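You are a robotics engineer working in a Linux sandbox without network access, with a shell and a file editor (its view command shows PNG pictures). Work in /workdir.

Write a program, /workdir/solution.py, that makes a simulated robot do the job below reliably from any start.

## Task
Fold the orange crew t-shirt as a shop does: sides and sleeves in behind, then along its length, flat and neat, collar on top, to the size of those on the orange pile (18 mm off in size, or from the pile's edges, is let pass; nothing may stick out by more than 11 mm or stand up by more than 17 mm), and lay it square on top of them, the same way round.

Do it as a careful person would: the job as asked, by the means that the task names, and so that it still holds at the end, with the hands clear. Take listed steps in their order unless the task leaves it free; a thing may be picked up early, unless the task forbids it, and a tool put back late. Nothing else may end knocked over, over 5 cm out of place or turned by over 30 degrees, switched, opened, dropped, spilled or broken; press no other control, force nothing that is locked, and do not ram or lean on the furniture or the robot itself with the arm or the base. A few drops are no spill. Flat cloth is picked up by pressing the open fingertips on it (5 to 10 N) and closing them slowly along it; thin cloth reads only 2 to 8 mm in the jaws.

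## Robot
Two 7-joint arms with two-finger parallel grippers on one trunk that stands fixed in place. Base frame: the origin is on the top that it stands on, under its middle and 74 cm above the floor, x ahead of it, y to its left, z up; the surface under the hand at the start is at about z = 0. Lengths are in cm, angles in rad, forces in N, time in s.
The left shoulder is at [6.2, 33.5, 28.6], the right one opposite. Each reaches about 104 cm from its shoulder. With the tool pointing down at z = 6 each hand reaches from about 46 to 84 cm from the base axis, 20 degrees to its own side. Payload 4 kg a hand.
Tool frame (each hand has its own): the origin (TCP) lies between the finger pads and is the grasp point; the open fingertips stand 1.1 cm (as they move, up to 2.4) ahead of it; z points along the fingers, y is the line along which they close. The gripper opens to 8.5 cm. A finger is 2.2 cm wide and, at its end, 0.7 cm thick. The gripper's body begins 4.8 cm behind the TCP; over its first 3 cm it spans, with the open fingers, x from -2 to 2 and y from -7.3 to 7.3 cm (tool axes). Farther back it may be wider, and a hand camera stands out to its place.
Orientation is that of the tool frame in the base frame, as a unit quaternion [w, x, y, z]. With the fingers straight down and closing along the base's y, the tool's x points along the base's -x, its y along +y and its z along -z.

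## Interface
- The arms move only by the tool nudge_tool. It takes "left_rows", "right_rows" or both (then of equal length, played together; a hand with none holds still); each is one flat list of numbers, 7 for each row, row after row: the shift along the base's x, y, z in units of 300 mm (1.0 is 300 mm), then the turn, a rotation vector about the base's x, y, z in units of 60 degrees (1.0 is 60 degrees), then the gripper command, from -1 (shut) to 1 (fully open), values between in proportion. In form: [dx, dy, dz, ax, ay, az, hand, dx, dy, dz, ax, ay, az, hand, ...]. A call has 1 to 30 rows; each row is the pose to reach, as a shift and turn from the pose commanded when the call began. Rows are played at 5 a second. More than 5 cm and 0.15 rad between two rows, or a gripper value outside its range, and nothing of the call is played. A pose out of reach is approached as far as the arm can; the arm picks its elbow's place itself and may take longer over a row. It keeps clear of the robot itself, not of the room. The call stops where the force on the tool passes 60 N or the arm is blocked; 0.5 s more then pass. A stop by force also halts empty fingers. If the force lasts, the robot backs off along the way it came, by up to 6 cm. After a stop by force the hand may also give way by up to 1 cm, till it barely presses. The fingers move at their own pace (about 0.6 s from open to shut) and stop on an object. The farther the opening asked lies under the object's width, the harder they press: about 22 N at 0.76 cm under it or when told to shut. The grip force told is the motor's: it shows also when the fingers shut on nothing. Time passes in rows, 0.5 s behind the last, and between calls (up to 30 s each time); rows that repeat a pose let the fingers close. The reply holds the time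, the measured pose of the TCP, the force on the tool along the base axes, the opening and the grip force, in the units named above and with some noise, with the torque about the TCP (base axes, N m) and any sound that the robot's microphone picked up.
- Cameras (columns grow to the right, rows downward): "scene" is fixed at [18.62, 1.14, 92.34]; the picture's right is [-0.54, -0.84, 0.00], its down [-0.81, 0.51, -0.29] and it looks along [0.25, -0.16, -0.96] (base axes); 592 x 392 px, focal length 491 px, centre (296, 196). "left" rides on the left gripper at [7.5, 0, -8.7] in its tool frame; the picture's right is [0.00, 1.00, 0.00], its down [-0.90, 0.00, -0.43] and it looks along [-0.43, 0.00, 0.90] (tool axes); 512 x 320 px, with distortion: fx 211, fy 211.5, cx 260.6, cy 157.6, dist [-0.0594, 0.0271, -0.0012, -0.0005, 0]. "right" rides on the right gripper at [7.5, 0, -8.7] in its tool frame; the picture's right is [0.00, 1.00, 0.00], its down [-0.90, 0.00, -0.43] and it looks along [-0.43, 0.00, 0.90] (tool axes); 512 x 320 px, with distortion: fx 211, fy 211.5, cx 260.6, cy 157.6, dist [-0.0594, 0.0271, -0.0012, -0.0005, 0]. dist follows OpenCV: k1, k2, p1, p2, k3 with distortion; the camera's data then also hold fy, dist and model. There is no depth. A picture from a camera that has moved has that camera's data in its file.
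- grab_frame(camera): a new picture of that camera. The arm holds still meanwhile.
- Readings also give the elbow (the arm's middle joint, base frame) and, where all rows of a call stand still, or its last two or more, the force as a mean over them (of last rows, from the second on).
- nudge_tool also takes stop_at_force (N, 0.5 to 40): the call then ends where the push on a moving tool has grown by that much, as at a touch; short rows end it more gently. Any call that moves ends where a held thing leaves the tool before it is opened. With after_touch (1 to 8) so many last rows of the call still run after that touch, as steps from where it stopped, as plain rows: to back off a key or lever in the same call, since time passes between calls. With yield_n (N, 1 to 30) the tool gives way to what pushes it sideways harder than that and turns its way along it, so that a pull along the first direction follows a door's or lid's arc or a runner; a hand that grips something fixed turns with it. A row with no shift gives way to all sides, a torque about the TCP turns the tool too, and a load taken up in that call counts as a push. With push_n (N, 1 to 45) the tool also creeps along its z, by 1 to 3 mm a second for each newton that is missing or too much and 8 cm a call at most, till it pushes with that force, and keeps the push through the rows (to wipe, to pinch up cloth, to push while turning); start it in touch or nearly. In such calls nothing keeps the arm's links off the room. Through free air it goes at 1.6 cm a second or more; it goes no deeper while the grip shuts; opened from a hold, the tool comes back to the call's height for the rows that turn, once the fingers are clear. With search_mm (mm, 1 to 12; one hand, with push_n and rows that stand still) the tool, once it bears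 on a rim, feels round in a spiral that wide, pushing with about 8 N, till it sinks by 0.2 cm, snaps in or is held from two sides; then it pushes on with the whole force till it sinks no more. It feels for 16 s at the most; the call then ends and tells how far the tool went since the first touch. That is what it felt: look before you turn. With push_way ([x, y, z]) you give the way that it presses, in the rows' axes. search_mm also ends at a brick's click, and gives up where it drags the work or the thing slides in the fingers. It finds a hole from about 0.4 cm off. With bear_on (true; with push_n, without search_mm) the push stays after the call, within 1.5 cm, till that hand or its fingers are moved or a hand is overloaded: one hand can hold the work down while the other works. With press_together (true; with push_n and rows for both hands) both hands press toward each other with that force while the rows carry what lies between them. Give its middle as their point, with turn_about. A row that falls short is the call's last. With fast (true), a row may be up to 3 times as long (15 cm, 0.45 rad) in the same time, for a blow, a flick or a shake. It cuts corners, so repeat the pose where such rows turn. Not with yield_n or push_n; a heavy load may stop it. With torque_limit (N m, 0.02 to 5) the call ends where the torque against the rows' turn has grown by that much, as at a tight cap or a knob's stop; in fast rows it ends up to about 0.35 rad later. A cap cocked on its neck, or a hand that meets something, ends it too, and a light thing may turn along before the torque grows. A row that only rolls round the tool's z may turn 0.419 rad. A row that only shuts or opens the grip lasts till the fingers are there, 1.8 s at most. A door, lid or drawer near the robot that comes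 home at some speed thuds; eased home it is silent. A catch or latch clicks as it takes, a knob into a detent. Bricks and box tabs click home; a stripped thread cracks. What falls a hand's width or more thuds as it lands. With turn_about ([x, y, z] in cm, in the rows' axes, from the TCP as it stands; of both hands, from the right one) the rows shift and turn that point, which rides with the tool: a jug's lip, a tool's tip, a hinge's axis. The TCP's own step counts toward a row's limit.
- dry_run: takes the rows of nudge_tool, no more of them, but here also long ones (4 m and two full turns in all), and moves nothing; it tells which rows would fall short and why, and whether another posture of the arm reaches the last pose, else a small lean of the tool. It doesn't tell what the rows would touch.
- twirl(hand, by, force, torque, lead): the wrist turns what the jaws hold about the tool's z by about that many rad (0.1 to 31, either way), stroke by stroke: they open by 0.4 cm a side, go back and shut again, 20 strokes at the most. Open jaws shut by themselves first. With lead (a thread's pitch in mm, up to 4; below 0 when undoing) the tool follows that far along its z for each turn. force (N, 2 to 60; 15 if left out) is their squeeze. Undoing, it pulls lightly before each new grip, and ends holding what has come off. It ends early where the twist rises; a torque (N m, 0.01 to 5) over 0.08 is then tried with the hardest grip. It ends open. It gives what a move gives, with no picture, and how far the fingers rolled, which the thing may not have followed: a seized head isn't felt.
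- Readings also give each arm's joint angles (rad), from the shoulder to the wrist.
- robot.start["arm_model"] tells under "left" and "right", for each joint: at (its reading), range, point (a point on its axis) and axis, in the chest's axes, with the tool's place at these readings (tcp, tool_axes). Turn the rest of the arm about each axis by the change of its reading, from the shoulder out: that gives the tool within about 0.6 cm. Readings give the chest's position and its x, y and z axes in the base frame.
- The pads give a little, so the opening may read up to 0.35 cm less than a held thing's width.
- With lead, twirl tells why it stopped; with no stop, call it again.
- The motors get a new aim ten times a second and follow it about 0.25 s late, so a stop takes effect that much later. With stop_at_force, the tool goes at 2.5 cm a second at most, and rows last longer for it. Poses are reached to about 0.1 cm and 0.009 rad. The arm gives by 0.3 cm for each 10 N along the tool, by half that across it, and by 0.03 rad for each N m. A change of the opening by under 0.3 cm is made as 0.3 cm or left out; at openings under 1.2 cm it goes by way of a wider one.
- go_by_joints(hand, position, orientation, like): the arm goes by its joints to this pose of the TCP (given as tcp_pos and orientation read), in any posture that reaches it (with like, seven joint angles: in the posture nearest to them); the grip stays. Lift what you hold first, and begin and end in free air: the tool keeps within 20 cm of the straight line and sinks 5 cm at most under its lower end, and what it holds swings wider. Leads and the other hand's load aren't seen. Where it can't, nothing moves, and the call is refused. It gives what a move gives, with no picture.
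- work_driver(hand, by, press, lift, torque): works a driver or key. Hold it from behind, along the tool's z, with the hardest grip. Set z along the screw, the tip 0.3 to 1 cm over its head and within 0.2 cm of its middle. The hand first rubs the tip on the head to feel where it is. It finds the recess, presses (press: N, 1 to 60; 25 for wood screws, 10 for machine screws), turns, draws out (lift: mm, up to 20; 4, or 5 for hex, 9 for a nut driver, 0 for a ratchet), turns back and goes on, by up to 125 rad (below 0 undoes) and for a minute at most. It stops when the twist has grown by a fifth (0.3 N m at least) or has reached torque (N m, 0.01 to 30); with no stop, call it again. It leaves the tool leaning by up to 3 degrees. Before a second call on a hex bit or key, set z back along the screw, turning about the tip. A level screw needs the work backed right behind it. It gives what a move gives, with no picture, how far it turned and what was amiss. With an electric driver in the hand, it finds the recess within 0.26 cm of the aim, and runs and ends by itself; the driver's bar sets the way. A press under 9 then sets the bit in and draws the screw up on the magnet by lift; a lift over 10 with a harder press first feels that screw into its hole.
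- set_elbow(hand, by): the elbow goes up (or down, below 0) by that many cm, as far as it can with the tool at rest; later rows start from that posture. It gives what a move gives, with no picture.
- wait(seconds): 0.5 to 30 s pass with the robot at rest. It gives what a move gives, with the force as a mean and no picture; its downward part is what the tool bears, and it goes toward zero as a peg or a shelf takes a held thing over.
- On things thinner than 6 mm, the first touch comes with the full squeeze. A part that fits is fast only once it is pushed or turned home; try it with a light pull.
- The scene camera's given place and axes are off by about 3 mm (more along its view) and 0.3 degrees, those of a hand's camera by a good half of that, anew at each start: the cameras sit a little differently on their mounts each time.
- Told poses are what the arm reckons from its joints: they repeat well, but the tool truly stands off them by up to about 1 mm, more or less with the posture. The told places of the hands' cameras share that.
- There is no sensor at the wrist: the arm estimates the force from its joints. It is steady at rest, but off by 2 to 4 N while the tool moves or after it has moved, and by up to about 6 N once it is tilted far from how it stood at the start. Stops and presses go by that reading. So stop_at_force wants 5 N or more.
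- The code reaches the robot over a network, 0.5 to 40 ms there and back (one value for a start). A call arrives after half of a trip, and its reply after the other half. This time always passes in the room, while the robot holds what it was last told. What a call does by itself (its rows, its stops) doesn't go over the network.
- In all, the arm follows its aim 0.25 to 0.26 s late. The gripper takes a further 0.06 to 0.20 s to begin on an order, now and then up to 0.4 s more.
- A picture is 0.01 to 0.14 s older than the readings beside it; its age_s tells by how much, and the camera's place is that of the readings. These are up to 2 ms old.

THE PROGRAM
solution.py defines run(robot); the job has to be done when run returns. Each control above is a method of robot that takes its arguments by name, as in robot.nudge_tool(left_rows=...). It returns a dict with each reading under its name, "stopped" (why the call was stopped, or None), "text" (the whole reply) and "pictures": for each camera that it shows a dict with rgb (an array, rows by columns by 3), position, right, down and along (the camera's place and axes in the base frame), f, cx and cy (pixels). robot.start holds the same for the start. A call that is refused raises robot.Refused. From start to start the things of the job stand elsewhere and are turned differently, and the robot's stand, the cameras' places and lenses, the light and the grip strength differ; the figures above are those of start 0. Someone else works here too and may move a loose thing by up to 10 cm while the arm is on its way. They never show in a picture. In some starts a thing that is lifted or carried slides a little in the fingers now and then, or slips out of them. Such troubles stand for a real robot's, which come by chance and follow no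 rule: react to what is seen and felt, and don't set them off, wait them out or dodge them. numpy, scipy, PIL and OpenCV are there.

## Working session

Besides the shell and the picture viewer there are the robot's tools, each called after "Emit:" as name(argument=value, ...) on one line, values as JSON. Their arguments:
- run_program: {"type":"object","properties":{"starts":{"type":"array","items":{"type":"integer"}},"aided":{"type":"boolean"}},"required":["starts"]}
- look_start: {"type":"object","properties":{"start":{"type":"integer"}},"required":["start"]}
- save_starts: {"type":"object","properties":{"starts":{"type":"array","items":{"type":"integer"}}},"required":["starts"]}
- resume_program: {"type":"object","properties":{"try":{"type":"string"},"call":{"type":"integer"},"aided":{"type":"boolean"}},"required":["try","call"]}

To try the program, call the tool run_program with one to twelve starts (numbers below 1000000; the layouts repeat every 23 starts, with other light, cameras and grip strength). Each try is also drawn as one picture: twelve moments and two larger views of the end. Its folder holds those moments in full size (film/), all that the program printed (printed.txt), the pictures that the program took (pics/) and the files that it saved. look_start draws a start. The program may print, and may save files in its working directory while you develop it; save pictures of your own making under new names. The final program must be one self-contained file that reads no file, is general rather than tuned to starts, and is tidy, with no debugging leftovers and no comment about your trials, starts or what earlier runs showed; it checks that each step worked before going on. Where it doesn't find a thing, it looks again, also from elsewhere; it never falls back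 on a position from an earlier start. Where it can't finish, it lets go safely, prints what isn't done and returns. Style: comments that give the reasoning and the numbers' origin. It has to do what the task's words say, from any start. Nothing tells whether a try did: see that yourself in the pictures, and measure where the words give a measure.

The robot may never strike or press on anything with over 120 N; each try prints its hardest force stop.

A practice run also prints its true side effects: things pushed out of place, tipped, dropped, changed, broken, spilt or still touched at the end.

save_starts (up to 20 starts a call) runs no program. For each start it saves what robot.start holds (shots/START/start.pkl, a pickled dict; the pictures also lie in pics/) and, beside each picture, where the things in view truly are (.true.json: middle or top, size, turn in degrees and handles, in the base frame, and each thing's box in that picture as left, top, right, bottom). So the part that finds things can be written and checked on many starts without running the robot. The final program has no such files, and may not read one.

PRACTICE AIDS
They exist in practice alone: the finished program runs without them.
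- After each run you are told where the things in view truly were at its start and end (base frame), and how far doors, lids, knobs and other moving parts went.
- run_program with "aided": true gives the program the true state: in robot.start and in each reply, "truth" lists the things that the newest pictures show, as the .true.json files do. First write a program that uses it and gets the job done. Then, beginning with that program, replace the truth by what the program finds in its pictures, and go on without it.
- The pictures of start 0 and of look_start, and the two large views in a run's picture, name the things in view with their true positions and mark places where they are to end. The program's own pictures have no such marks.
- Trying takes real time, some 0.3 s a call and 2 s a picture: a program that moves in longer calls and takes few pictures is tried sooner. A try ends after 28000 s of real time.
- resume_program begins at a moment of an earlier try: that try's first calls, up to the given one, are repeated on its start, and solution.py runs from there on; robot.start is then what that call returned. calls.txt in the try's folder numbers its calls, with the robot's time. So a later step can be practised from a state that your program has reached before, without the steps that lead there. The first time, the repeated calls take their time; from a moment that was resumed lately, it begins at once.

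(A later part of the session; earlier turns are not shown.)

```bash
cd /workdir; sed -n 200,460p src/f_hands.py
```

```text
        enough for the fingers to open without meeting the top."""
        arm = self.rig.arms[hand]
        lean = arm.easy_lean(p, np.array(wish)) if way is None else arm.easy_lean(
            p, arm.easy_lean(p, np.array(wish), way, limit), None, 24)
        r = tool_down(closing, lean)
        return at(p, max(p[2], tips_at(UP * 0.4, r, 4.0)[2])), r

    def carry_ways(self, hand, hold, stops, way=None, pinches=None):
        """The ways to take a hold and carry it through stops: (place, turn, lean)."""
        return [(price, poses + [self.carry_pose(hand, p, turned(hold.closing(swing) * flip, turn),
                                                 turned(splay, turn) + lean, way) for p, turn, lean in stops],
                 (swing, flip, splay)) for price, poses, (swing, flip, splay) in pinches or self.pinch_ways(hand, hold)]

    def check_edge(self, hand, hold, leeway):
        """See from close above that the edge is still where it was, and aim at it anew."""
        picture = self.rig.picture(hand)
        steps = np.arange(-4.5, 4.6, 0.15)
        xy = hold.point + steps[:, None, None] * hold.out + np.linspace(-0.6, 0.6, 5)[:, None] * left_of(hold.out)
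        seen, red = picture.sample(np.concatenate([xy, np.full((*xy.shape[:2], 1), 0.6)], -1), picture.redness)
        seen = (seen & (self.bench.pile.distance(xy) > 1.5)).all(1)
        if seen[np.abs(steps) < 1.5].all():
            cloth = np.median(red, 1) - self.bench.wood_colour(picture)[0] > CLOTH_RED / 2
            edges = steps[:-1][cloth[:-1] & ~cloth[1:] & seen[:-1] & seen[1:]] + 0.075
            if len(edges) == 0 or np.abs(edges).min() > leeway:
                raise Trouble("the cloth is no longer where it was seen")
            hold.point = hold.point + hold.out * edges[np.abs(edges).argmin()]

    def pinch(self, plan, leeway=3.0):
        """Take a plan's holds; those on an edge may have moved by `leeway`."""
        rig, holds = self.rig, plan.holds
        rig.begin(plan)
        for h, hold in holds.items():
            if hold.bite:
                self.check_edge(h, hold, leeway)
        down = {h: tips_at(at(hold.spots(plan.notes[h][0])[0], hold.support), rig.aim[h][1], hold.opening)
                for h, hold in holds.items()}
        rig.move({h: (down[h] + UP * 4, None, holds[h].opening) for h in holds} | {"rows": 3},
                 {h: (down[h] + UP * 1.2,) for h in holds}, {h: (down[h] + UP * 0.15,) for h in holds} | {"rows": 2})
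        # The arm gives by 0.4 cm for 10 N: where it stands now is the cloth's level, and
        # 0.25 cm under that presses with 6 N. The tips grow longer as they close.
        rig.move({h: (tips_at(at(hold.spots(plan.notes[h][0])[1], hold.support + rig.pose(h)[0][2] - down[h][2] - 0.3),
                              rig.aim[h][1], 0.0), None, 0.0) for h, hold in holds.items()} | {"rows": 5})
        self.check_grip(holds)

    def check_grip(self, hands):
        if any(self.rig.opening(h) < 0.12 for h in hands):      # cloth reads 0.2 cm or more
            raise Trouble("the fingers hold no cloth")

    def stretch(self, span):
        """Draw the hands apart until the cloth between them is taut, as is expected
        at about `span`: beyond that its pull grows by 1 to 2 N for each cm."""
        rig, slack = self.rig, np.inf
        way = unit(rig.aim["left"][0] - rig.aim["right"][0])
        while (apart := norm(rig.aim["left"][0] - rig.aim["right"][0])) < span + 7:
            step = 0.6 if apart > span - 4 else 1.2
            rig.move({h: (rig.aim[h][0] + way * side * step,) for h, side in zip(HANDS, (1, -1))})
            pull = (rig.force("right") - rig.force("left")) @ way / 2
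            slack = min(slack, pull, 1.0)
            if pull > max(slack, -1.0) + 2.5:
                break
        self.check_grip(HANDS)
        return norm(rig.aim["left"][0] - rig.aim["right"][0])

    def let_go(self, legs):
        """Open a little while drawing off along the first leg, which leaves the cloth
        lying flat; open fully on the way up."""
        rig = self.rig
        first, *rest = legs
        rig.withdraw({h: (rig.aim[h][0] + (p - rig.aim[h][0]) * 0.25, None, 4.0) for h, (p, r) in first.items()} | {"rows": 3},
                     first, *({h: (*pose, OPEN) for h, pose in leg.items()} for leg in rest))

    # Choosing places

    def home(self):
        """The roomiest place that both hands reach."""
        xy = self.bench.grid.xy[60:110, 60:140].reshape(-1, 2)
        price = short(self.bench.room(xy), 25) / 10 + sum(self.rig.reach(h, xy) for h in HANDS)
        return xy[(price + np.abs(xy[:, 1]) / 50).argmin()]

    def pinch_price(self, frames, *holds):
        """A rough price for taking holds (one or two) that are given in frames."""
        rig, prices, spots = self.rig, [], [frames.world(hold.spots(0)[1]) for hold in holds]
        for hands in itertools.permutations(HANDS, len(holds)):
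            price = rig.tangle(dict(zip(hands, spots))) if len(holds) == 2 else 0.0
            for h, hold, spot in zip(hands, holds, spots):
                price = price + np.min([rig.reach(h, spot, frames.way(left_of(hold.closing(swing)))) + abs(swing) / 150
                                        for swing in hold.swings], 0)
            prices.append(price)
        # Cloth seldom lies just as planned, so 3 cm of room are asked round the fingers.
        return np.min(prices, 0) + sum((short(self.bench.room(frames.world(hold.fingers(0))).min(-1), 3.0) / 2.5) ** 2
                                       for hold in holds)

    # Laying

    def plan_lay(self, holds, kind, extra=0.0):
        """The hands, the frame and the plan for a lay; `extra` is added to its frames' prices."""
        rig, frames, span, count = self.rig, kind.frames, kind.span, len(kind.own)
        start = np.array([hold.point for hold in holds])
        middle = start.mean(0)
        turn = wrap(bearing(frames.first) - bearing(start[0] - start[-1])) if span else np.zeros(count)
        # On the way to the first stop the cloth hangs under the hands and must pass the columns.
        there = frames.origin + frames.second * np.array([stops[0][0] for stops in kind.paths])[kind.path, None]
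        extra = extra + turn_price(turn)
        for f in (0.25, 0.5, 0.75):
            line = heading(bearing(start[0] - start[-1]) + f * turn)[:, None] * np.linspace(-0.5, 0.5, 5)[:, None] * span
            extra = extra + short(self.bench.fence((middle + (there - middle) * f)[:, None] + line).min(1), 6.0) / 6
        options, totals, traits = [], [], []
        for hands, price in kind.prices.items():
            pinches = {h: self.pinch_ways(h, hold) for h, hold in zip(hands, holds)}
            pinches = {h: list({way[2]: way for _, way, _, _ in rig.trial(h, ways)}.values()) for h, ways in pinches.items()}
            plan = rig.rehearse(pinches)
            if plan:
                options.append((hands, pinches))
                totals.append(price + extra + plan.cost / 2)
                traits.append(np.c_[frames.origin / 7, frames.first * 3, frames.second, np.full(count, len(options))])
        if not options:
            raise Trouble("the arms do not reach the holds")

        def build(index):
            (hands, pinches), i = options[index // count], index % count
            frame, built = frames[i], {}
            (b, z, _), *rest = kind.paths[kind.path[i]]
            # The fingers trail at the end, so that what they hold lies down forward.
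            rest += [(-4, rest[-1][1] + 1.5, rest[-1][2]), (-4, 14, rest[-1][2] / 2)]
            for h, hold, a in zip(hands, holds, kind.offsets):
                # Until it is stretched the cloth keeps the slack that it had.
                near = np.sign(a) * (norm(hold.spots(0)[1] - middle) - 0.7)
                between = (middle + frame.world((0, b))) / 2 + turned(unit(hold.point - middle), turn[i] / 2) * abs(near)
                stops = [(at(hold.spots(0)[1], 10), 0, 0), (at(between, 0.7 * z), turn[i] / 2, 0), (at(frame.world((near, b)), z), turn[i], 0)]
                stops += [(at(frame.world((a, place)), height * (1 + kind.slant * np.sign(a))), turn[i], frame.second * trail)
                          for place, height, trail in rest]
                if not span:        # a single hand turns along with its arm
                    out = rig.arms[h].outward
                    stops = [(p, wrap(bearing(out(p)) - bearing(out(hold.point))), 0) for p, _, _ in stops]
                built[h] = self.carry_ways(h, hold, stops, frame.second if span else None, pinches[h])
            return built

        index, plan = rig.choose(np.concatenate(totals), build, np.concatenate(traits))
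        frame = frames[index % count]
        self.note("lay", options[index // count][0], frame.origin, round(bearing(frame.first)), round(bearing(-frame.second)), kind.paths[kind.path[index % count]][0][0], round(plan.cost, 2), np.concatenate(totals)[index], kind.own[index % count], plan)
        plan.holds, plan.frame, plan.kind = dict(zip(options[index // count][0], holds)), frame, kind
        return plan

    def lay(self, plan):
        """Lift the shirt by a plan's holds and lay it."""
        rig, span = self.rig, plan.kind.span
        self.pinch(plan)
        try:
            rig.move(plan.leg(2), plan.leg(3), plan.leg(4))
            self.check_grip(plan.holds)
            wider = at(plan.frame.first) * (self.stretch(span) - 1.2 - span) / 2 if span else 0.0
            legs = [{h: (plan.poses[h][k][0] + wider * sign, plan.poses[h][k][1]) for h, sign in zip(plan.holds, (1, -1))}
                    for k in range(5, len(plan))]
            rig.move(*legs[:-2])
            self.check_grip(plan.holds)
            self.let_go(legs[-2:])
        except Trouble:
            plan.kind.blame(plan.frame)
            raise

    def plan_carry(self, holds, paths, way=None):
        """The plan for carrying holds through their stops."""
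        orders = list(itertools.permutations(HANDS, len(holds)))
        i, plan = self.rig.choose([0.0, 0.0], lambda i: {
            h: self.carry_ways(h, hold, stops, way) for h, hold, stops in zip(orders[i], holds, paths)})
        plan.holds = dict(zip(orders[i], holds))
        return plan

    # Sliding

    def slide_room(self, xy):
        """The least room round an outline that is slid; it may hang 3 cm over the top's edge."""
        bench = self.bench
        return np.min([bench.clear(xy), bench.pile.distance(xy) - 1, bench.depth(xy) + 4], 0).min(-1)

    def slide_price(self, starts, goals, pivot, outline):
        """A price for straight slides between frames, and for what the outline would meet."""
        shift, turn = goals.world(pivot) - starts.world(pivot), wrap(bearing(goals.first) - bearing(starts.first))
        rooms = np.array([self.slide_room(starts.moved(pivot, shift * f, turn * f).world(outline)) for f in np.linspace(0, 1, 7)])
        return norm(shift) / 150 + turn_price(1.3 * turn) + short(rooms, np.minimum(rooms[[0, -1]].min(0), 1.0)).sum(0) / 2

    def plan_slide(self, now, spots, outline, goals, prices):
        """The plan for pressing the open fingertips on spots of a folded shirt and sliding
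        it over the top into one of some frames. Spots and outline are in its frame."""
        rig, pivot = self.rig, np.mean(spots, 0)
        shift, turn = goals.world(pivot) - now.world(pivot), wrap(bearing(goals.first) - bearing(now.first))
        price = prices + self.slide_price(now, goals, pivot, outline)
        orders, totals = list(itertools.permutations(HANDS, len(spots))), []
        for hands in orders:
            totals.append(price.copy())
            for frames in (now, goals):
                places = {h: frames.world(spot) for h, spot in zip(hands, spots)}
                totals[-1] += sum(rig.reach(h, xy, limit=30.0) for h, xy in places.items()) / 2
                totals[-1] += rig.tangle(places) / 2 if len(spots) == 2 else 0.0

        def build(index):
            built, i = {}, index % len(price)
            for h, spot in zip(orders[index // len(price)], spots):
                built[h] = []
                for way in [(0, 1), (0, -1), (1, 0), (-1, 0)]:
                    poses = []
                    for f in (0.0, 0.5, 1.0):
                        frame = now.moved(pivot, shift[i] * f, turn[i] * f)
                        p, closing = at(frame.world(spot)), frame.way(way)
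                        r = tool_down(closing, rig.arms[h].easy_lean(p + UP * 2, way=left_of(closing), limit=36))
                        poses.append((tips_at(p, r, OPEN), r))
                    lifted = [(p + UP * HOVER, r) for p, r in poses]
                    built[h].append((0.2 * abs(way[0]), lifted[:1] + poses + lifted[-1:], None))
            return built

        traits = np.concatenate([np.c_[shift / 7, turn / 15, np.full(len(turn), k)] for k in range(2)])
        index, plan = rig.choose(np.concatenate(totals), build, traits)
        plan.frame = goals[index % len(price)]
        self.note("slide", orders[index // len(price)], shift[index % len(price)], turn[index % len(price)], plan.cost, prices[index % len(price)], plan)
        return plan

    def slide(self, plan):
        rig = self.rig
        rig.begin(plan)
        heights = self.press(plan.leg(1), 3.0, 5.0)
        rig.withdraw(*({h: (p + UP * heights[h], r) for h, (p, r) in plan.leg(k).items()} | {"step": 1.3} for k in (2, 3)), plan.leg(4))

    def press(self, poses, clear, force):
        """Lower the fingertips from `clear` over poses until they press with a force.
        Returns how far over the poses they have stayed."""
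        rig, heights, unloaded = self.rig, dict.fromkeys(poses, clear), None
        while True:
            rig.withdraw({h: (p + UP * heights[h], r) for h, (p, r) in poses.items()})
            unloaded = unloaded or {h: rig.force(h)[2] for h in poses}
            going = [h for h in poses if rig.force(h)[2] - unloaded[h] < force and heights[h] > -0.2]
            if not going:
                return heights
            for h in going:
                heights[h] -= 0.6 if heights[h] > 1.6 else 0.25

    def make_safe(self):
        """After a step went wrong: put down on the top what is still held, open the
        hands and raise them."""
        rig = self.rig
        rig.aim = {h: rig.pose(h) for h in HANDS}
        for h in HANDS:
            if rig.grip[h] < OPEN and rig.opening(h) < 0.12:
                rig.play({h: (rig.aim[h][0] + UP * 2, None, OPEN), "rows": 3})
        holding = [h for h in HANDS if rig.opening(h) < 3.0]
        if holding:
            middle = np.mean([rig.aim[h][0] for h in holding], 0)
            if middle[2] > 12:
                shift = self.home() - middle[:2]
                for z in (middle[2], 9.0):
                    rig.play({h: self.carry_pose(h, at(rig.aim[h][0][:2] + shift, z), rig.aim[h][1][:2, 1]) for h in holding})
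                    shift = np.zeros(2)
        for h in HANDS:
            p = rig.aim[h][0]
            if rig.opening(h) < OPEN - 0.5:
                rig.play({h: (p + UP * 0.5, None, OPEN), "rows": 4})
            if p[2] < 15:
                rig.play({h: self.carry_pose(h, at(p, 16), rig.aim[h][1][:2, 1])})

    def note(self, *words):
        pass
```

```bash
cd /workdir; cat src/g_job.py
```

```text
# ------------------------------------------------------------------- the job

SWINGS = (0, 35, -35)           # a corner can be pinched from several sides

# Where the hands hold for the lay by the shirt's side, in the shirt's frame.
SIDE_HANDS = np.array([SLEEVE_TOP - (2.6, 1.1), HEM + (2, -2)])

# What must show beside the pile afterwards: the shoulder, the collar, the print, the hem.
LANDMARKS = np.array([SEAM, NECK, NECK * MIRROR, (28, -6), HEM, (0, 8)])

# Where they hold a shirt whose sides are folded in, to let its far side fall open again.
EDGE_HANDS = np.array([(43.0, HALF_WIDTH - 2), (2.0, HALF_WIDTH - 2)])

# The side folds. The first is along the line that the hands hold; its bend takes up
# cloth, so that line lies a little farther out than the edge that it makes.
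FOLD = HALF_WIDTH + 0.4
SHOULDER = np.array([np.interp(FOLD, (NECK[1], SEAM[1]), (NECK[0], SEAM[0])), FOLD])
FOLD_HANDS = np.array([(SHOULDER[0] - 2.2, HALF_WIDTH - 1.4), (1.8, HALF_WIDTH - 1.4)])
TURN_BACK = 20.7                # the fingertips' height at the turn that makes the second
FOLD_SLANT = 0.018              # without it the hem's end comes out 0.8 cm wider than the collar's

# The last fold: where the hands hold, and the prices of its leads (see tuck_stops).
TUCK_GRIP = 6.7
LEADS = {18: 0.0, 7: 0.6, 1: 1.3}

# The pull onto the pile. Leaned by SCOOP degrees, the outer finger reaches the top while the
# inner one presses on the cloth, and so gets under both halves. It grips PULL_GRIP from the
# middle toward the collar, whose corner would else roll under.
SCOOP, PULL_GRIP = 11, 0.5
PULL_TRAILS = (25, 12, 0, -12, -24)
THICK = 2.05                    # a shirt of the pile
TAIL, BERTH = 18.0, 28.0        # see plan_pull; the berth leaves room for a finger by the pile


def side_folds(begin):
    """The stops (as in Lay) that fold both sides in. Held by the first fold's line, the
    shirt hangs with that side dropped behind it. Its far side is drawn onto the top,
    front down; then the hands turn back and lay the body over it, front up."""
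    z, b = TURN_BACK + fingertip(0.0), TURN_BACK - 1
    return [(begin, 42, 0), (b - 10, z + 1.6, 0), (b, z, 0), (b - 4, z - 1.4, 0), (0.4 * b, 0.55 * z, 10), (0.0, 3.6, 20)]


def tuck_travel(lead):
    """How far the hands go in the last fold. As they rise the hem is drawn to 11.5 cm ahead
    of them; they must go 23 cm beyond where it stays, or it is left rolled under."""
    return min(lead, 11) + 11.5 + 23


def tuck_stops(lead):
    """The hands' way in the last fold, as (toward the hem, height, trail). Lifted by its middle
    line just until the hem comes free, and carried on in an arc about the hem, the shirt lies
    down with the hem's half under the collar's. Lifted higher, the sleeves would swing out. They
    stay in best where the hands go some way, the lead, as they rise; but that takes room."""
    end = tuck_travel(lead)
    return [(0, 6, 0), (lead / 2, 15, 0), (lead, 22, 0), (end - 18, 21, 0), (end - 8, 15, 0), (end - 2, 7, 5),
            (end, 4.2, 15), (end + 4, 5.7, 15), (end + 4, 14, 0)]


def fold_holds():
    """Holds on the first fold's line, at the shoulder and the hem, in the shirt's frame."""
    return [Hold(point, out, 1.8, 4.0, (0, 1), (0, 20, -20))
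            for point, out in ((SHOULDER - (0.4, 0), (1, 0)), ((0.0, FOLD), (-1, 0)))]


def ridge_hold(point, support=0.0):
    """A hold anywhere within the cloth."""
    return Hold(point, (1, 0), 0.0, 7.0, (1, 0), (0, 45, 90, 135), support=support)


def mirrored(frames):
    return Frame(frames.origin, frames.first, -frames.second)


class Job(Hands):
    """The steps from the heap to the pile."""

    def __init__(self, robot):
        super().__init__(robot)
        self.last = None                        # the kind of the last lay, if it went well,
        self.ended_in = self.left_at = None     # its frame, and where it left the held points
        self.tries = []                         # the lays since work was last begun anew
        self.repeated = False                   # whether the last lay had the holds of the one before
        self.misses = []                        # holds with which a lay failed
        self.slides = self.tucks = 0
        self.placed = None                      # the packet and its print's place, once it is on the pile
        self.bite = 4.3                         # of the pinch that draws the packet onto the pile

    # The bench and the pile

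    def survey(self):
        """Map the bench and find the pile. Returns where the shirt seems to be."""
        rig, bench = self.rig, self.bench
        spheres = {h: rig.spheres(h)[0] for h in HANDS}
        pictures = [Picture(data, camera, spheres) for camera, data in rig.robot.start["pictures"].items()]
        bench.find_edge(pictures)
        bench.learn(pictures)
        rig.raise_elbows()
        # The middle of the strip that both hands work on, then to its left and right.
        middle = np.array([40.0, 0.0])
        middle -= bench.normal * short(bench.depth(middle), 22)
        for shift in (15, 45, -20):
            place = middle + bench.along * min(shift, rig.walls[1][1] - middle @ bench.along - 25)
            new = self.pictures_of(place, bench.along, 58, 20)
            bench.find_edge(new)
            pictures += new
            view = TopView(pictures, bench, np.array([35.0, 15.0]), np.array([75.0, 105.0]), 3.0, cell=0.5)
            if self.measure_pile(find_slab(view)[0].centre):
                view = TopView(pictures, bench, np.array([35.0, 15.0]), np.array([75.0, 105.0]), 1.5, bench.pile.box(1.5), 0.5)
                try:
                    return Cloth(view, bench).centre
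                except Trouble:
                    return middle
        raise Trouble("the pile was not found")

    def measure_pile(self, near):
        """Look at the pile from close above; at first also from aside, for its height."""
        bench = self.bench
        top = 4.0 if bench.pile is None else bench.pile.top
        for _ in range(2):
            above = self.picture_of(near, 42)
            slab, likeness = find_slab(TopView([above], bench, near, 32, top - 1), near, 15)
            if likeness > 0.7 and norm(slab.centre - near) < 6:
                break
            near = slab.centre
        if likeness < 0.7:
            return False
        if bench.pile is None:
            aside = self.picture_of(slab.centre, 42, offset=-16 * self.rig.arms[above.camera].outward(slab.centre))
            height, agreement = print_height([above, aside], slab)
            top = height + 0.6 if agreement > 0.8 else top      # the print lies in a slight hollow
        # A folded shirt is widest about 1.7 cm under its top.
        view = TopView([above], bench, slab.centre, 22, top - 1.7)
        slab = fit_slab(view, find_slab(view, slab.centre, 4)[0])
        self.rig.block = bench.pile = Slab(slab.centre, slab.along, slab.size + (0.9, 0), top)     # its ends are rounded
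        self.note("pile", slab.centre, bearing(slab.along), slab.size, top, likeness)
        return True

    def see_shirt(self, centre, long_way=None, height=58.0, name=""):
        """Find the whole shirt, looking first at `centre`; None if it is nowhere on the top."""
        bench = self.bench
        long_way = bench.along if long_way is None else long_way
        pictures, cloth = [], None
        elsewhere = iter((35, -35, 70, -70))
        while len(pictures) < 12:
            pictures += self.pictures_of(centre, long_way, height)
            under = TopView(pictures[-2:], bench, bench.pile.centre, 16, bench.pile.top - 1.7, cell=0.5)
            u, v = np.moveaxis(bench.pile.local(under.grid.xy), -1, 0)
            plain = (bench.pile.distance(under.grid.xy) < -2.5) & ((u < -3) | (np.abs(v) > 7))
            if (plain & under.known & ~under.cloth).sum() * under.grid.cell ** 2 > 15:
                self.measure_pile(bench.pile.centre)        # bare top shows there: it was moved
            try:
                cloth = Cloth(TopView(pictures, bench, centre, 55, 0.5, bench.pile.box(1.5)), bench)
            except Trouble:
                centre = centre + bench.along * next(elsewhere, 0)
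                continue
            if (cloth.unseen < 4 and norm(cloth.centre - centre) < 20) or len(pictures) >= 6:
                break
            if len(pictures) >= 4:
                pictures.append(self.rig.picture("scene"))
            centre, long_way = cloth.centre, turned(long_way, 0 if len(pictures) < 4 else 60)
        if cloth:
            self.show(cloth, name)
        return cloth

    def show(self, *what):
        pass

    # Where to work

    def tuck_room(self, strips, lead):
        """A price for the room that the last fold takes. The collar may hang a little over
        the top's edge before it, and the fold itself afterwards."""
        bench, beyond = self.bench, tuck_travel(lead) + 3 - LENGTH / 2
        uv = along_rim(STRIP - (STRIP[:, :1] == 0) * [beyond, 0], 4.0)
        xy = strips.world(uv)
        depth = bench.depth(xy) + np.interp(uv[:, 0], (-beyond, 10 - beyond, 35, LENGTH), (2, 0, 0, 5))
        return (LEADS[lead] + (short(np.minimum(bench.clear(xy), bench.pile.distance(xy)).min(-1), 3.0) / 2.5) ** 2
                + (short(depth.min(-1), 4.0) / 4) ** 2 + short(bench.fence(xy).min(-1), 0.0) / 10)

    def find_stations(self):
        """Try the last fold on the model at many places; keep those where it can be done."""
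        rig, middle = self.rig, np.array([LENGTH / 2, 0.0])
        xy = self.bench.grid.xy[::2, ::2].reshape(-1, 2)
        xy = xy[(np.maximum(*(rig.reach(h, xy) for h in HANDS)) < 3) & (self.bench.room(xy) > HALF_WIDTH)]
        place, turn = (v.ravel() for v in np.meshgrid(range(len(xy)), Lay.TURNS))
        strips = facing(xy[place] - middle[0] * heading(turn), turn)
        efforts = []
        for hands, lead in itertools.product((HANDS, HANDS[::-1]), LEADS):
            efforts.append(self.tuck_room(strips, lead))
            for ahead, z, way in ((0, 2, strips.second), (lead, 22, None), (tuck_travel(lead) + 2, 4, None)):
                places = {h: strips.world(middle + (-ahead, v)) for h, v in zip(hands, (TUCK_GRIP, -TUCK_GRIP))}
                # So close together, the hands have room only well ahead of the columns.
                efforts[-1] += rig.tangle(places) / 4 + sum(
                    rig.reach(h, spot, way, z) + (short(spot[:, 0], 30.0) / 10) ** 2 for h, spot in places.items()) / 2
        order, traits, found = np.min(efforts, 0), np.c_[xy[place] / 8, strips.first * 3.5], {}
        for _ in range(120):
            i = order.argmin()
            order += 0.5 * (norm(traits - traits[i]) < 1)
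            order[i] = np.inf
            if plan := self.plan_tuck(strips[i]):
                found[i] = plan.cost
        if not found:
            raise Trouble("there is no room for the last fold")
        self.stations = strips[list(found)]
        self.station_prices = list(found.values()) + norm(self.stations.world((-6, 0)) - self.bench.pile.centre) / 120
        self.note("stations", len(found), np.sort(self.station_prices)[::8])

    def station_price(self, strips):
        """The price of the last fold for shirts in these frames, with a slide before it."""
        middle = np.array([LENGTH / 2, 0.0])
        shift = norm(strips.world(middle)[:, None] - self.stations.world(middle))
        turn = np.abs(wrap(bearing(strips.first)[:, None] - bearing(self.stations.first)))
        slide = np.minimum(shift / 8 + turn / 30, 0.5) + shift / 60 + turn_price(1.5 * turn)
        return (self.station_prices / 2 + slide).min(1)

    def plan_lays(self):
        """Price the kinds of lay, the last first: each must leave the shirt where
        the hands can go on with it."""
        rig, bench, home = self.rig, self.bench, self.home()
        self.find_stations()

        def lying(xy):
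            return bench.cramp(xy) + (norm(xy.mean(-2) - home) / 45) ** 2

        def folded(frames, _):
            strips = shirt_in(frames, *FOLD_HANDS)
            rim = strips.world(along_rim(STRIP, 8.0))
            return lying(rim) / 2 + (short(bench.room(rim).min(1), 3.5) / 3) ** 2 + self.station_price(strips)

        def opened(frames, shirt, far):
            return (lying(frames.world(spread_over(np.array([(22, -1), (27, far), (-21, far), (-21, -1)]))))
                    + self.pinch_price(shirt, *fold_holds()) + self.fold.onward(mirrored(shirt)) / 2
                    + (short(bench.room(shirt.world([SLEEVE_TOP, HEM])).min(1), 3.5) / 2) ** 2
                    + (short(bench.pile.distance(shirt.world(LANDMARKS)).min(1), 6.0) / 5) ** 2)

        def near_side(frames, stops):
            return opened(frames, shirt_in(frames, *SIDE_HANDS), stops[1][0])

        def far_side(frames, _):
            return opened(frames, mirrored(shirt_in(frames, *EDGE_HANDS)), 28)

        def halved(frames, stops):
            half, far = DIAGONAL / 2 - 1, min(33, stops[0][0] - 2)
            pairs = [(Hold((0, far - 2), (0, 1), swings=SWINGS), Hold((side * half, 1), (side, 0), swings=SWINGS)) for side in (1, -1)]
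            return (lying(frames.world(spread_over(np.array([(half, 0), (14, far), (-14, far), (-half, 0)]))))
                    + sum(np.minimum(self.pinch_price(frames, *pair), 5.0) for pair in pairs) / 2)

        def long(frames, stops):
            far = min(55, stops[0][0] - 2)
            ends = (Hold((0, far), (0, 1), swings=SWINGS), Hold((0, -1), (0, -1), swings=SWINGS))
            onward = [self.diagonal.onward(Frame(frames.origin, frames.second * a, frames.first * b)) for a in (1, -1) for b in (1, -1)]
            return (lying(frames.world(spread_over(np.array([(0, 0), (9, 15), (9, far - 10), (0, far), (-9, far - 10), (-9, 15)]))))
                    + self.pinch_price(frames, *ends) + np.min(onward, 0))

        def draws(path, hang, *options):
            return [(path(hang, draw), price) for draw, price in options]

        def span(hands):
            return norm(hands[0] - hands[1])

        self.fold = Lay(rig, bench, span(FOLD_HANDS), ((side_folds(-6), 0), (side_folds(-1), 0.3)), folded, FOLD_SLANT)
        self.reopen = Lay(rig, bench, span(EDGE_HANDS), draws(drawn_out, 35, (36, 0), (32, 0.4), (29, 1.0)), far_side)
        self.side = Lay(rig, bench, span(SIDE_HANDS), draws(doubled_under, 43, (33, 0), (28, 0.2), (25, 0.8)), near_side)
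        self.diagonal = Lay(rig, bench, DIAGONAL - 5, draws(drawn_out, 34, (40, 0), (34, 0.3), (29, 0.8), (24, 1.6)), halved)
        self.lane = Lay(rig, bench, 0, draws(drawn_out, 57, (64, 0), (57, 0.4), (50, 1.2)), long)

    # Spreading the shirt and folding its sides

    def count(self, kind):
        return sum(plan.kind is kind for plan in self.tries)

    def edge_hold(self, cloth, k, bite=3.0):
        return Hold(cloth.rim[k], cloth.out[k], bite, bite + 2, swings=SWINGS)

    def corner(self, cloth, merit):
        """The rim's point with the most merit, sharp corners preferred. A little chance
        keeps a pinch that has failed from being tried again just so."""
        merit = merit - 12 * cloth.share - 3 * short(self.bench.room(cloth.rim + cloth.out * 2), 1.5) - 30 * ~cloth.true_edge
        merit -= short(1.5, np.minimum(*(self.rig.reach(h, cloth.rim) for h in HANDS))) * 5
        return (merit - sum(8.0 * (norm(cloth.rim - miss) < 4) for miss in self.misses[-3:])).argmax()

    def flat_sides(self, cloth):
        """For each side of the shirt that lies flat enough for the side folds: the holds,
        the handedness that has it for the +v side, and how far it is off the flat outline."""
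        found = []
        for shirt in (cloth.shirt, mirrored(cloth.shirt)) if cloth.shirt else ():
            fits = [cloth.fit_shoulder(shirt), cloth.fit_corner(shirt)]
            holds = [hold.placed(frame) for hold, (frame, _) in zip(fold_holds(), fits)]
            gap, span = max(gap for _, gap in fits), norm(holds[0].point - holds[1].point)
            self.note("ready", round(fits[0][1], 2), round(fits[1][1], 2), round(span, 1), shirt.local(fits[1][0].world(HEM)))
            if gap < 0.7 and span > 40:
                found.append((holds, shirt.handedness(), gap))
        return found

    def plan_fold(self, holds, handedness, gap):
        """The lay that folds both sides in and leaves the print on top."""
        plan = self.plan_lay(holds, self.fold, np.where(self.fold.frames.handedness() == handedness, np.inf, 0.0))
        plan.cost += 2 * gap
        return plan

    def plan_open(self, cloth, ends, kind):
        """Hung by two points of one side, the shirt falls open. The face that is up now
        stays up where the cloth ends on the same side of the holds."""
        holds = [self.edge_hold(cloth, k) for k in ends]
        same = kind.frames.handedness() == np.sign(left_of(holds[0].point - holds[1].point) @ (cloth.centre - holds[1].point))
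        # A first lay by the side is often followed by a second, which can turn the shirt over.
        return self.plan_lay(holds, kind, np.where(same == (cloth.print_area > 8), 0.0, 20.0 if self.count(self.side) else 4.0))

    def plan_reopen(self, cloth):
        """The lay that opens side folds which have come out badly, or None."""
        strip, length, sides = cloth.strip()
        if not (44 < length < 52 and 16 < np.median(sides[:, 1] - sides[:, 0]) < 26 and cloth.print_area > 20):
            return None
        ends = [[cloth.nearest(strip.world((u, side * HALF_WIDTH))) for u in (SHOULDER[0], 0)] for side in (1, -1)]
        return cheapest(attempt(self.plan_open, cloth, pair, self.reopen) for pair in ends)

    def same_holds(self, points):
        """Whether two points are those by which the last lay had the shirt's side."""
        return self.last is self.side and (norm(np.array(points)[:, None] - self.left_at).min(1) < 6).all()

    def side_choices(self, cloth, misplaced):
        """Pairs of the rim's points that may be the ends of a side, the likeliest first. After
        a lay by both hands the shirt is nearly flat, so a poorer likeness will do."""
        flat = self.last not in (None, self.lane) or cloth.area > 950
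        choices = [choice for choice in cloth.flanks() if choice[0] < (3.2 if flat else 2.2)]
        if flat:
            choices += [(3.2 + unlike, ends) for unlike, ends in cloth.corner_pairs()]
        # The same holds give the same lay; that is of use only to move the shirt or turn it over.
        if self.last is self.side and (misplaced or (cloth.print_area < 8 and not self.repeated)):
            return sorted(choices + [(3.0, tuple(cloth.nearest(xy) for xy in self.left_at))])
        return sorted(choice for choice in choices if not self.same_holds(cloth.rim[list(choice[1])]))

    def plan_side(self, cloth, misplaced):
        """The best lay by the shirt's side, or None."""
        best = None
        for unlike, ends in self.side_choices(cloth, misplaced)[:4]:
            self.note("choice", round(unlike, 1), cloth.rim[list(ends)])
            if best and best.cost < 3 * unlike + 2:
                break
            if plan := attempt(self.plan_open, cloth, ends, self.side):
                plan.cost += 3 * unlike
                best = cheapest([best, plan])
        return best

    def next_lay(self, cloth):
        """The plan that takes a shirt which is not yet folded farthest on. One that several
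        lays have not put right is tangled, and is begun anew."""
        flat = self.flat_sides(cloth)
        plan = cheapest(attempt(self.plan_fold, *side) for side in flat)
        if flat and not plan and self.last:     # it lies well, but out of the arms' reach
            self.last.blame(self.ended_in)
        if not plan and self.last in (self.fold, None) and self.count(self.reopen) < 3:
            plan = self.plan_reopen(cloth)
        if not plan and self.count(self.side) < 4:
            plan = self.plan_side(cloth, bool(flat))
        # Hung by one point, the shirt's lowest point is a corner; laid out long, that is its
        # far end. Hung by that one, the far end is the opposite corner, 53 to 58 cm away.
        far = self.corner(cloth, norm(cloth.rim - self.left_at[0]) if self.last is self.lane else 0.3 * norm(cloth.rim - cloth.centre))
        near = self.corner(cloth, norm(cloth.rim - cloth.rim[far]))
        self.note("length", norm(cloth.rim[far] - cloth.rim[near]))
        enough = 53 - 1.5 * short(2, self.count(self.lane))
        if not plan and self.last is self.lane and norm(cloth.rim[far] - cloth.rim[near]) > enough:
            plan = attempt(self.plan_lay, [self.edge_hold(cloth, k) for k in (far, near)], self.diagonal)
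        # Where that goes round in a circle, a hold half way between those two breaks it.
        if self.last is self.lane and self.count(self.lane) % 5 == 4:
            far = self.corner(cloth, norm(cloth.rim[:, None] - cloth.rim[[far, near]]).min(1))
        for k in (far, near, *cloth.corners):
            plan = plan or attempt(self.plan_lay, [self.edge_hold(cloth, k, 3.0 if self.last is self.lane else 4.0)], self.lane)
        middle = cloth.view.grid.xy.reshape(-1, 2)[np.minimum(cloth.depth, self.bench.room(cloth.view.grid.xy) - 4).argmax()]
        return plan or self.plan_lay([ridge_hold(middle)], self.lane)

    def do_lay(self, plan):
        """Returns where to look for the shirt afterwards: its middle and its long way."""
        kind, frame = plan.kind, plan.frame
        points = [hold.point for hold in plan.holds.values()]
        self.repeated = kind is self.side and self.same_holds(points)
        self.last, self.misses = None, self.misses + points
        self.lay(plan)
        del self.misses[-len(points):]
        # The corners lie down 2 cm outside the places where the hands let go.
        self.last, self.left_at = kind, frame.world(np.c_[kind.offsets * 1.1, -2 + 0 * kind.offsets])
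        self.ended_in, self.slides = frame, 0
        if kind is self.lane and self.count(kind) < len(self.tries):
            # The same lays would end the same way again.
            for tried in self.tries:
                tried.kind.blame(tried.frame, 0.3)
            self.tries = []
        self.tries.append(plan)
        if kind is self.lane:
            return frame.world((0, 27)), frame.second
        return frame.world((0, 10 if kind is self.fold else 15)), frame.first

    # Folding along the length

    def plan_tuck(self, strip, length=LENGTH):
        """The plan for the last fold, or None. The hands lean apart to pass each other."""
        middle, best = length / 2 + 0.8, None       # so that the collar ends on the hem, not beyond it
        holds = [Hold((middle, side * TUCK_GRIP), (1, 0), 0.0, 7.0, (1, 0), splays=[(0, -lean * side) for lean in (-8, 4, 16, 26)])
                 for side in (1, -1)]
        for lead in sorted(LEADS, key=lambda lead: self.tuck_room(strip, lead)):
            room = self.tuck_room(strip, lead)
            if room + 0.5 > (best.cost if best else 9.0):
                break
            paths = [[(at(strip.world(hold.point - (ahead, 0)), z), 0, strip.first * trail) for ahead, z, trail in tuck_stops(lead)]
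                     for hold in holds]
            plan = attempt(self.plan_carry, [hold.placed(strip) for hold in holds], paths)
            if plan:
                plan.cost += room + sum((1 + poses[k][1][2, 2]) for poses in plan.poses.values() for k in (4, 8))
                plan.frame, plan.kind = Frame(strip.world((middle - tuck_travel(lead) + 7, 0)), -strip.first, -strip.second), lead
                best = cheapest([best, plan])
        return best

    def as_strip(self, cloth):
        """The frame and length of a shirt whose sides are folded in well, else None.
        A flap that is too narrow, as where the print is off the middle, would fall open."""
        if cloth.shirt is None:
            return None
        strip, length, sides = cloth.strip()
        widths, off = sides[:, 1] - sides[:, 0], strip.local(cloth.shirt.world([(LENGTH - 7, 0), (LENGTH / 2, 0)]))[:, 1]
        self.note("strip", round(length, 1), widths[::5], off, sides.mean(1)[::10])
        wanted = self.bench.pile.size[1] - 1.8        # the last fold spreads it by that much
        allowed = (0.85 + 0.25 * self.count(self.reopen), 2.0)
        if (abs(length - LENGTH) < 2.2 and (np.abs(off) < allowed).all() and abs(np.median(widths) - wanted) < 1.5
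                and widths.max() < wanted + 2.4 and widths[:38].min() > wanted - 2.2):
            return strip, length
        return None

    def fold_length(self, strip, length):
        """Fold along the length, or first slide the shirt to where that can be done. Returns
        where to look next, or None if neither is possible."""
        tuck, slide = self.plan_tuck(strip, length), None
        self.note("stay", tuck and tuck.cost, self.station_prices.min())
        if self.slides < 4 and (not tuck or tuck.cost > self.station_prices.min() + 0.7 + self.slides / 2):
            if self.slides:         # it has been slid here, so this place is worse than it seemed
                self.station_prices += (norm(self.stations.world(STRIP) - strip.world(STRIP)).max(1) < 8) * 0.7
            slide = attempt(self.plan_slide, strip, np.array([(37, 0), (11, 0)]), along_rim(STRIP, 8.0), self.stations, self.station_prices)
        plan = cheapest([tuck, slide])
        if plan is None:
            return None
        self.last = None
        if plan is slide:
            self.slides += 1
            self.slide(plan)
            return plan.frame.world((LENGTH / 2, 0)), plan.frame.first
        self.note("tuck", list(plan.holds), strip.origin, round(bearing(strip.first)), plan.kind, plan.cost, plan)
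        self.slides, self.tucks = 0, self.tucks + 1
        self.pinch(plan)
        self.rig.move(*(plan.leg(k) for k in range(2, len(plan) - 2)))
        self.check_grip(plan.holds)
        self.let_go([plan.leg(-2), plan.leg(-1)])
        return plan.frame.origin, plan.frame.first
```

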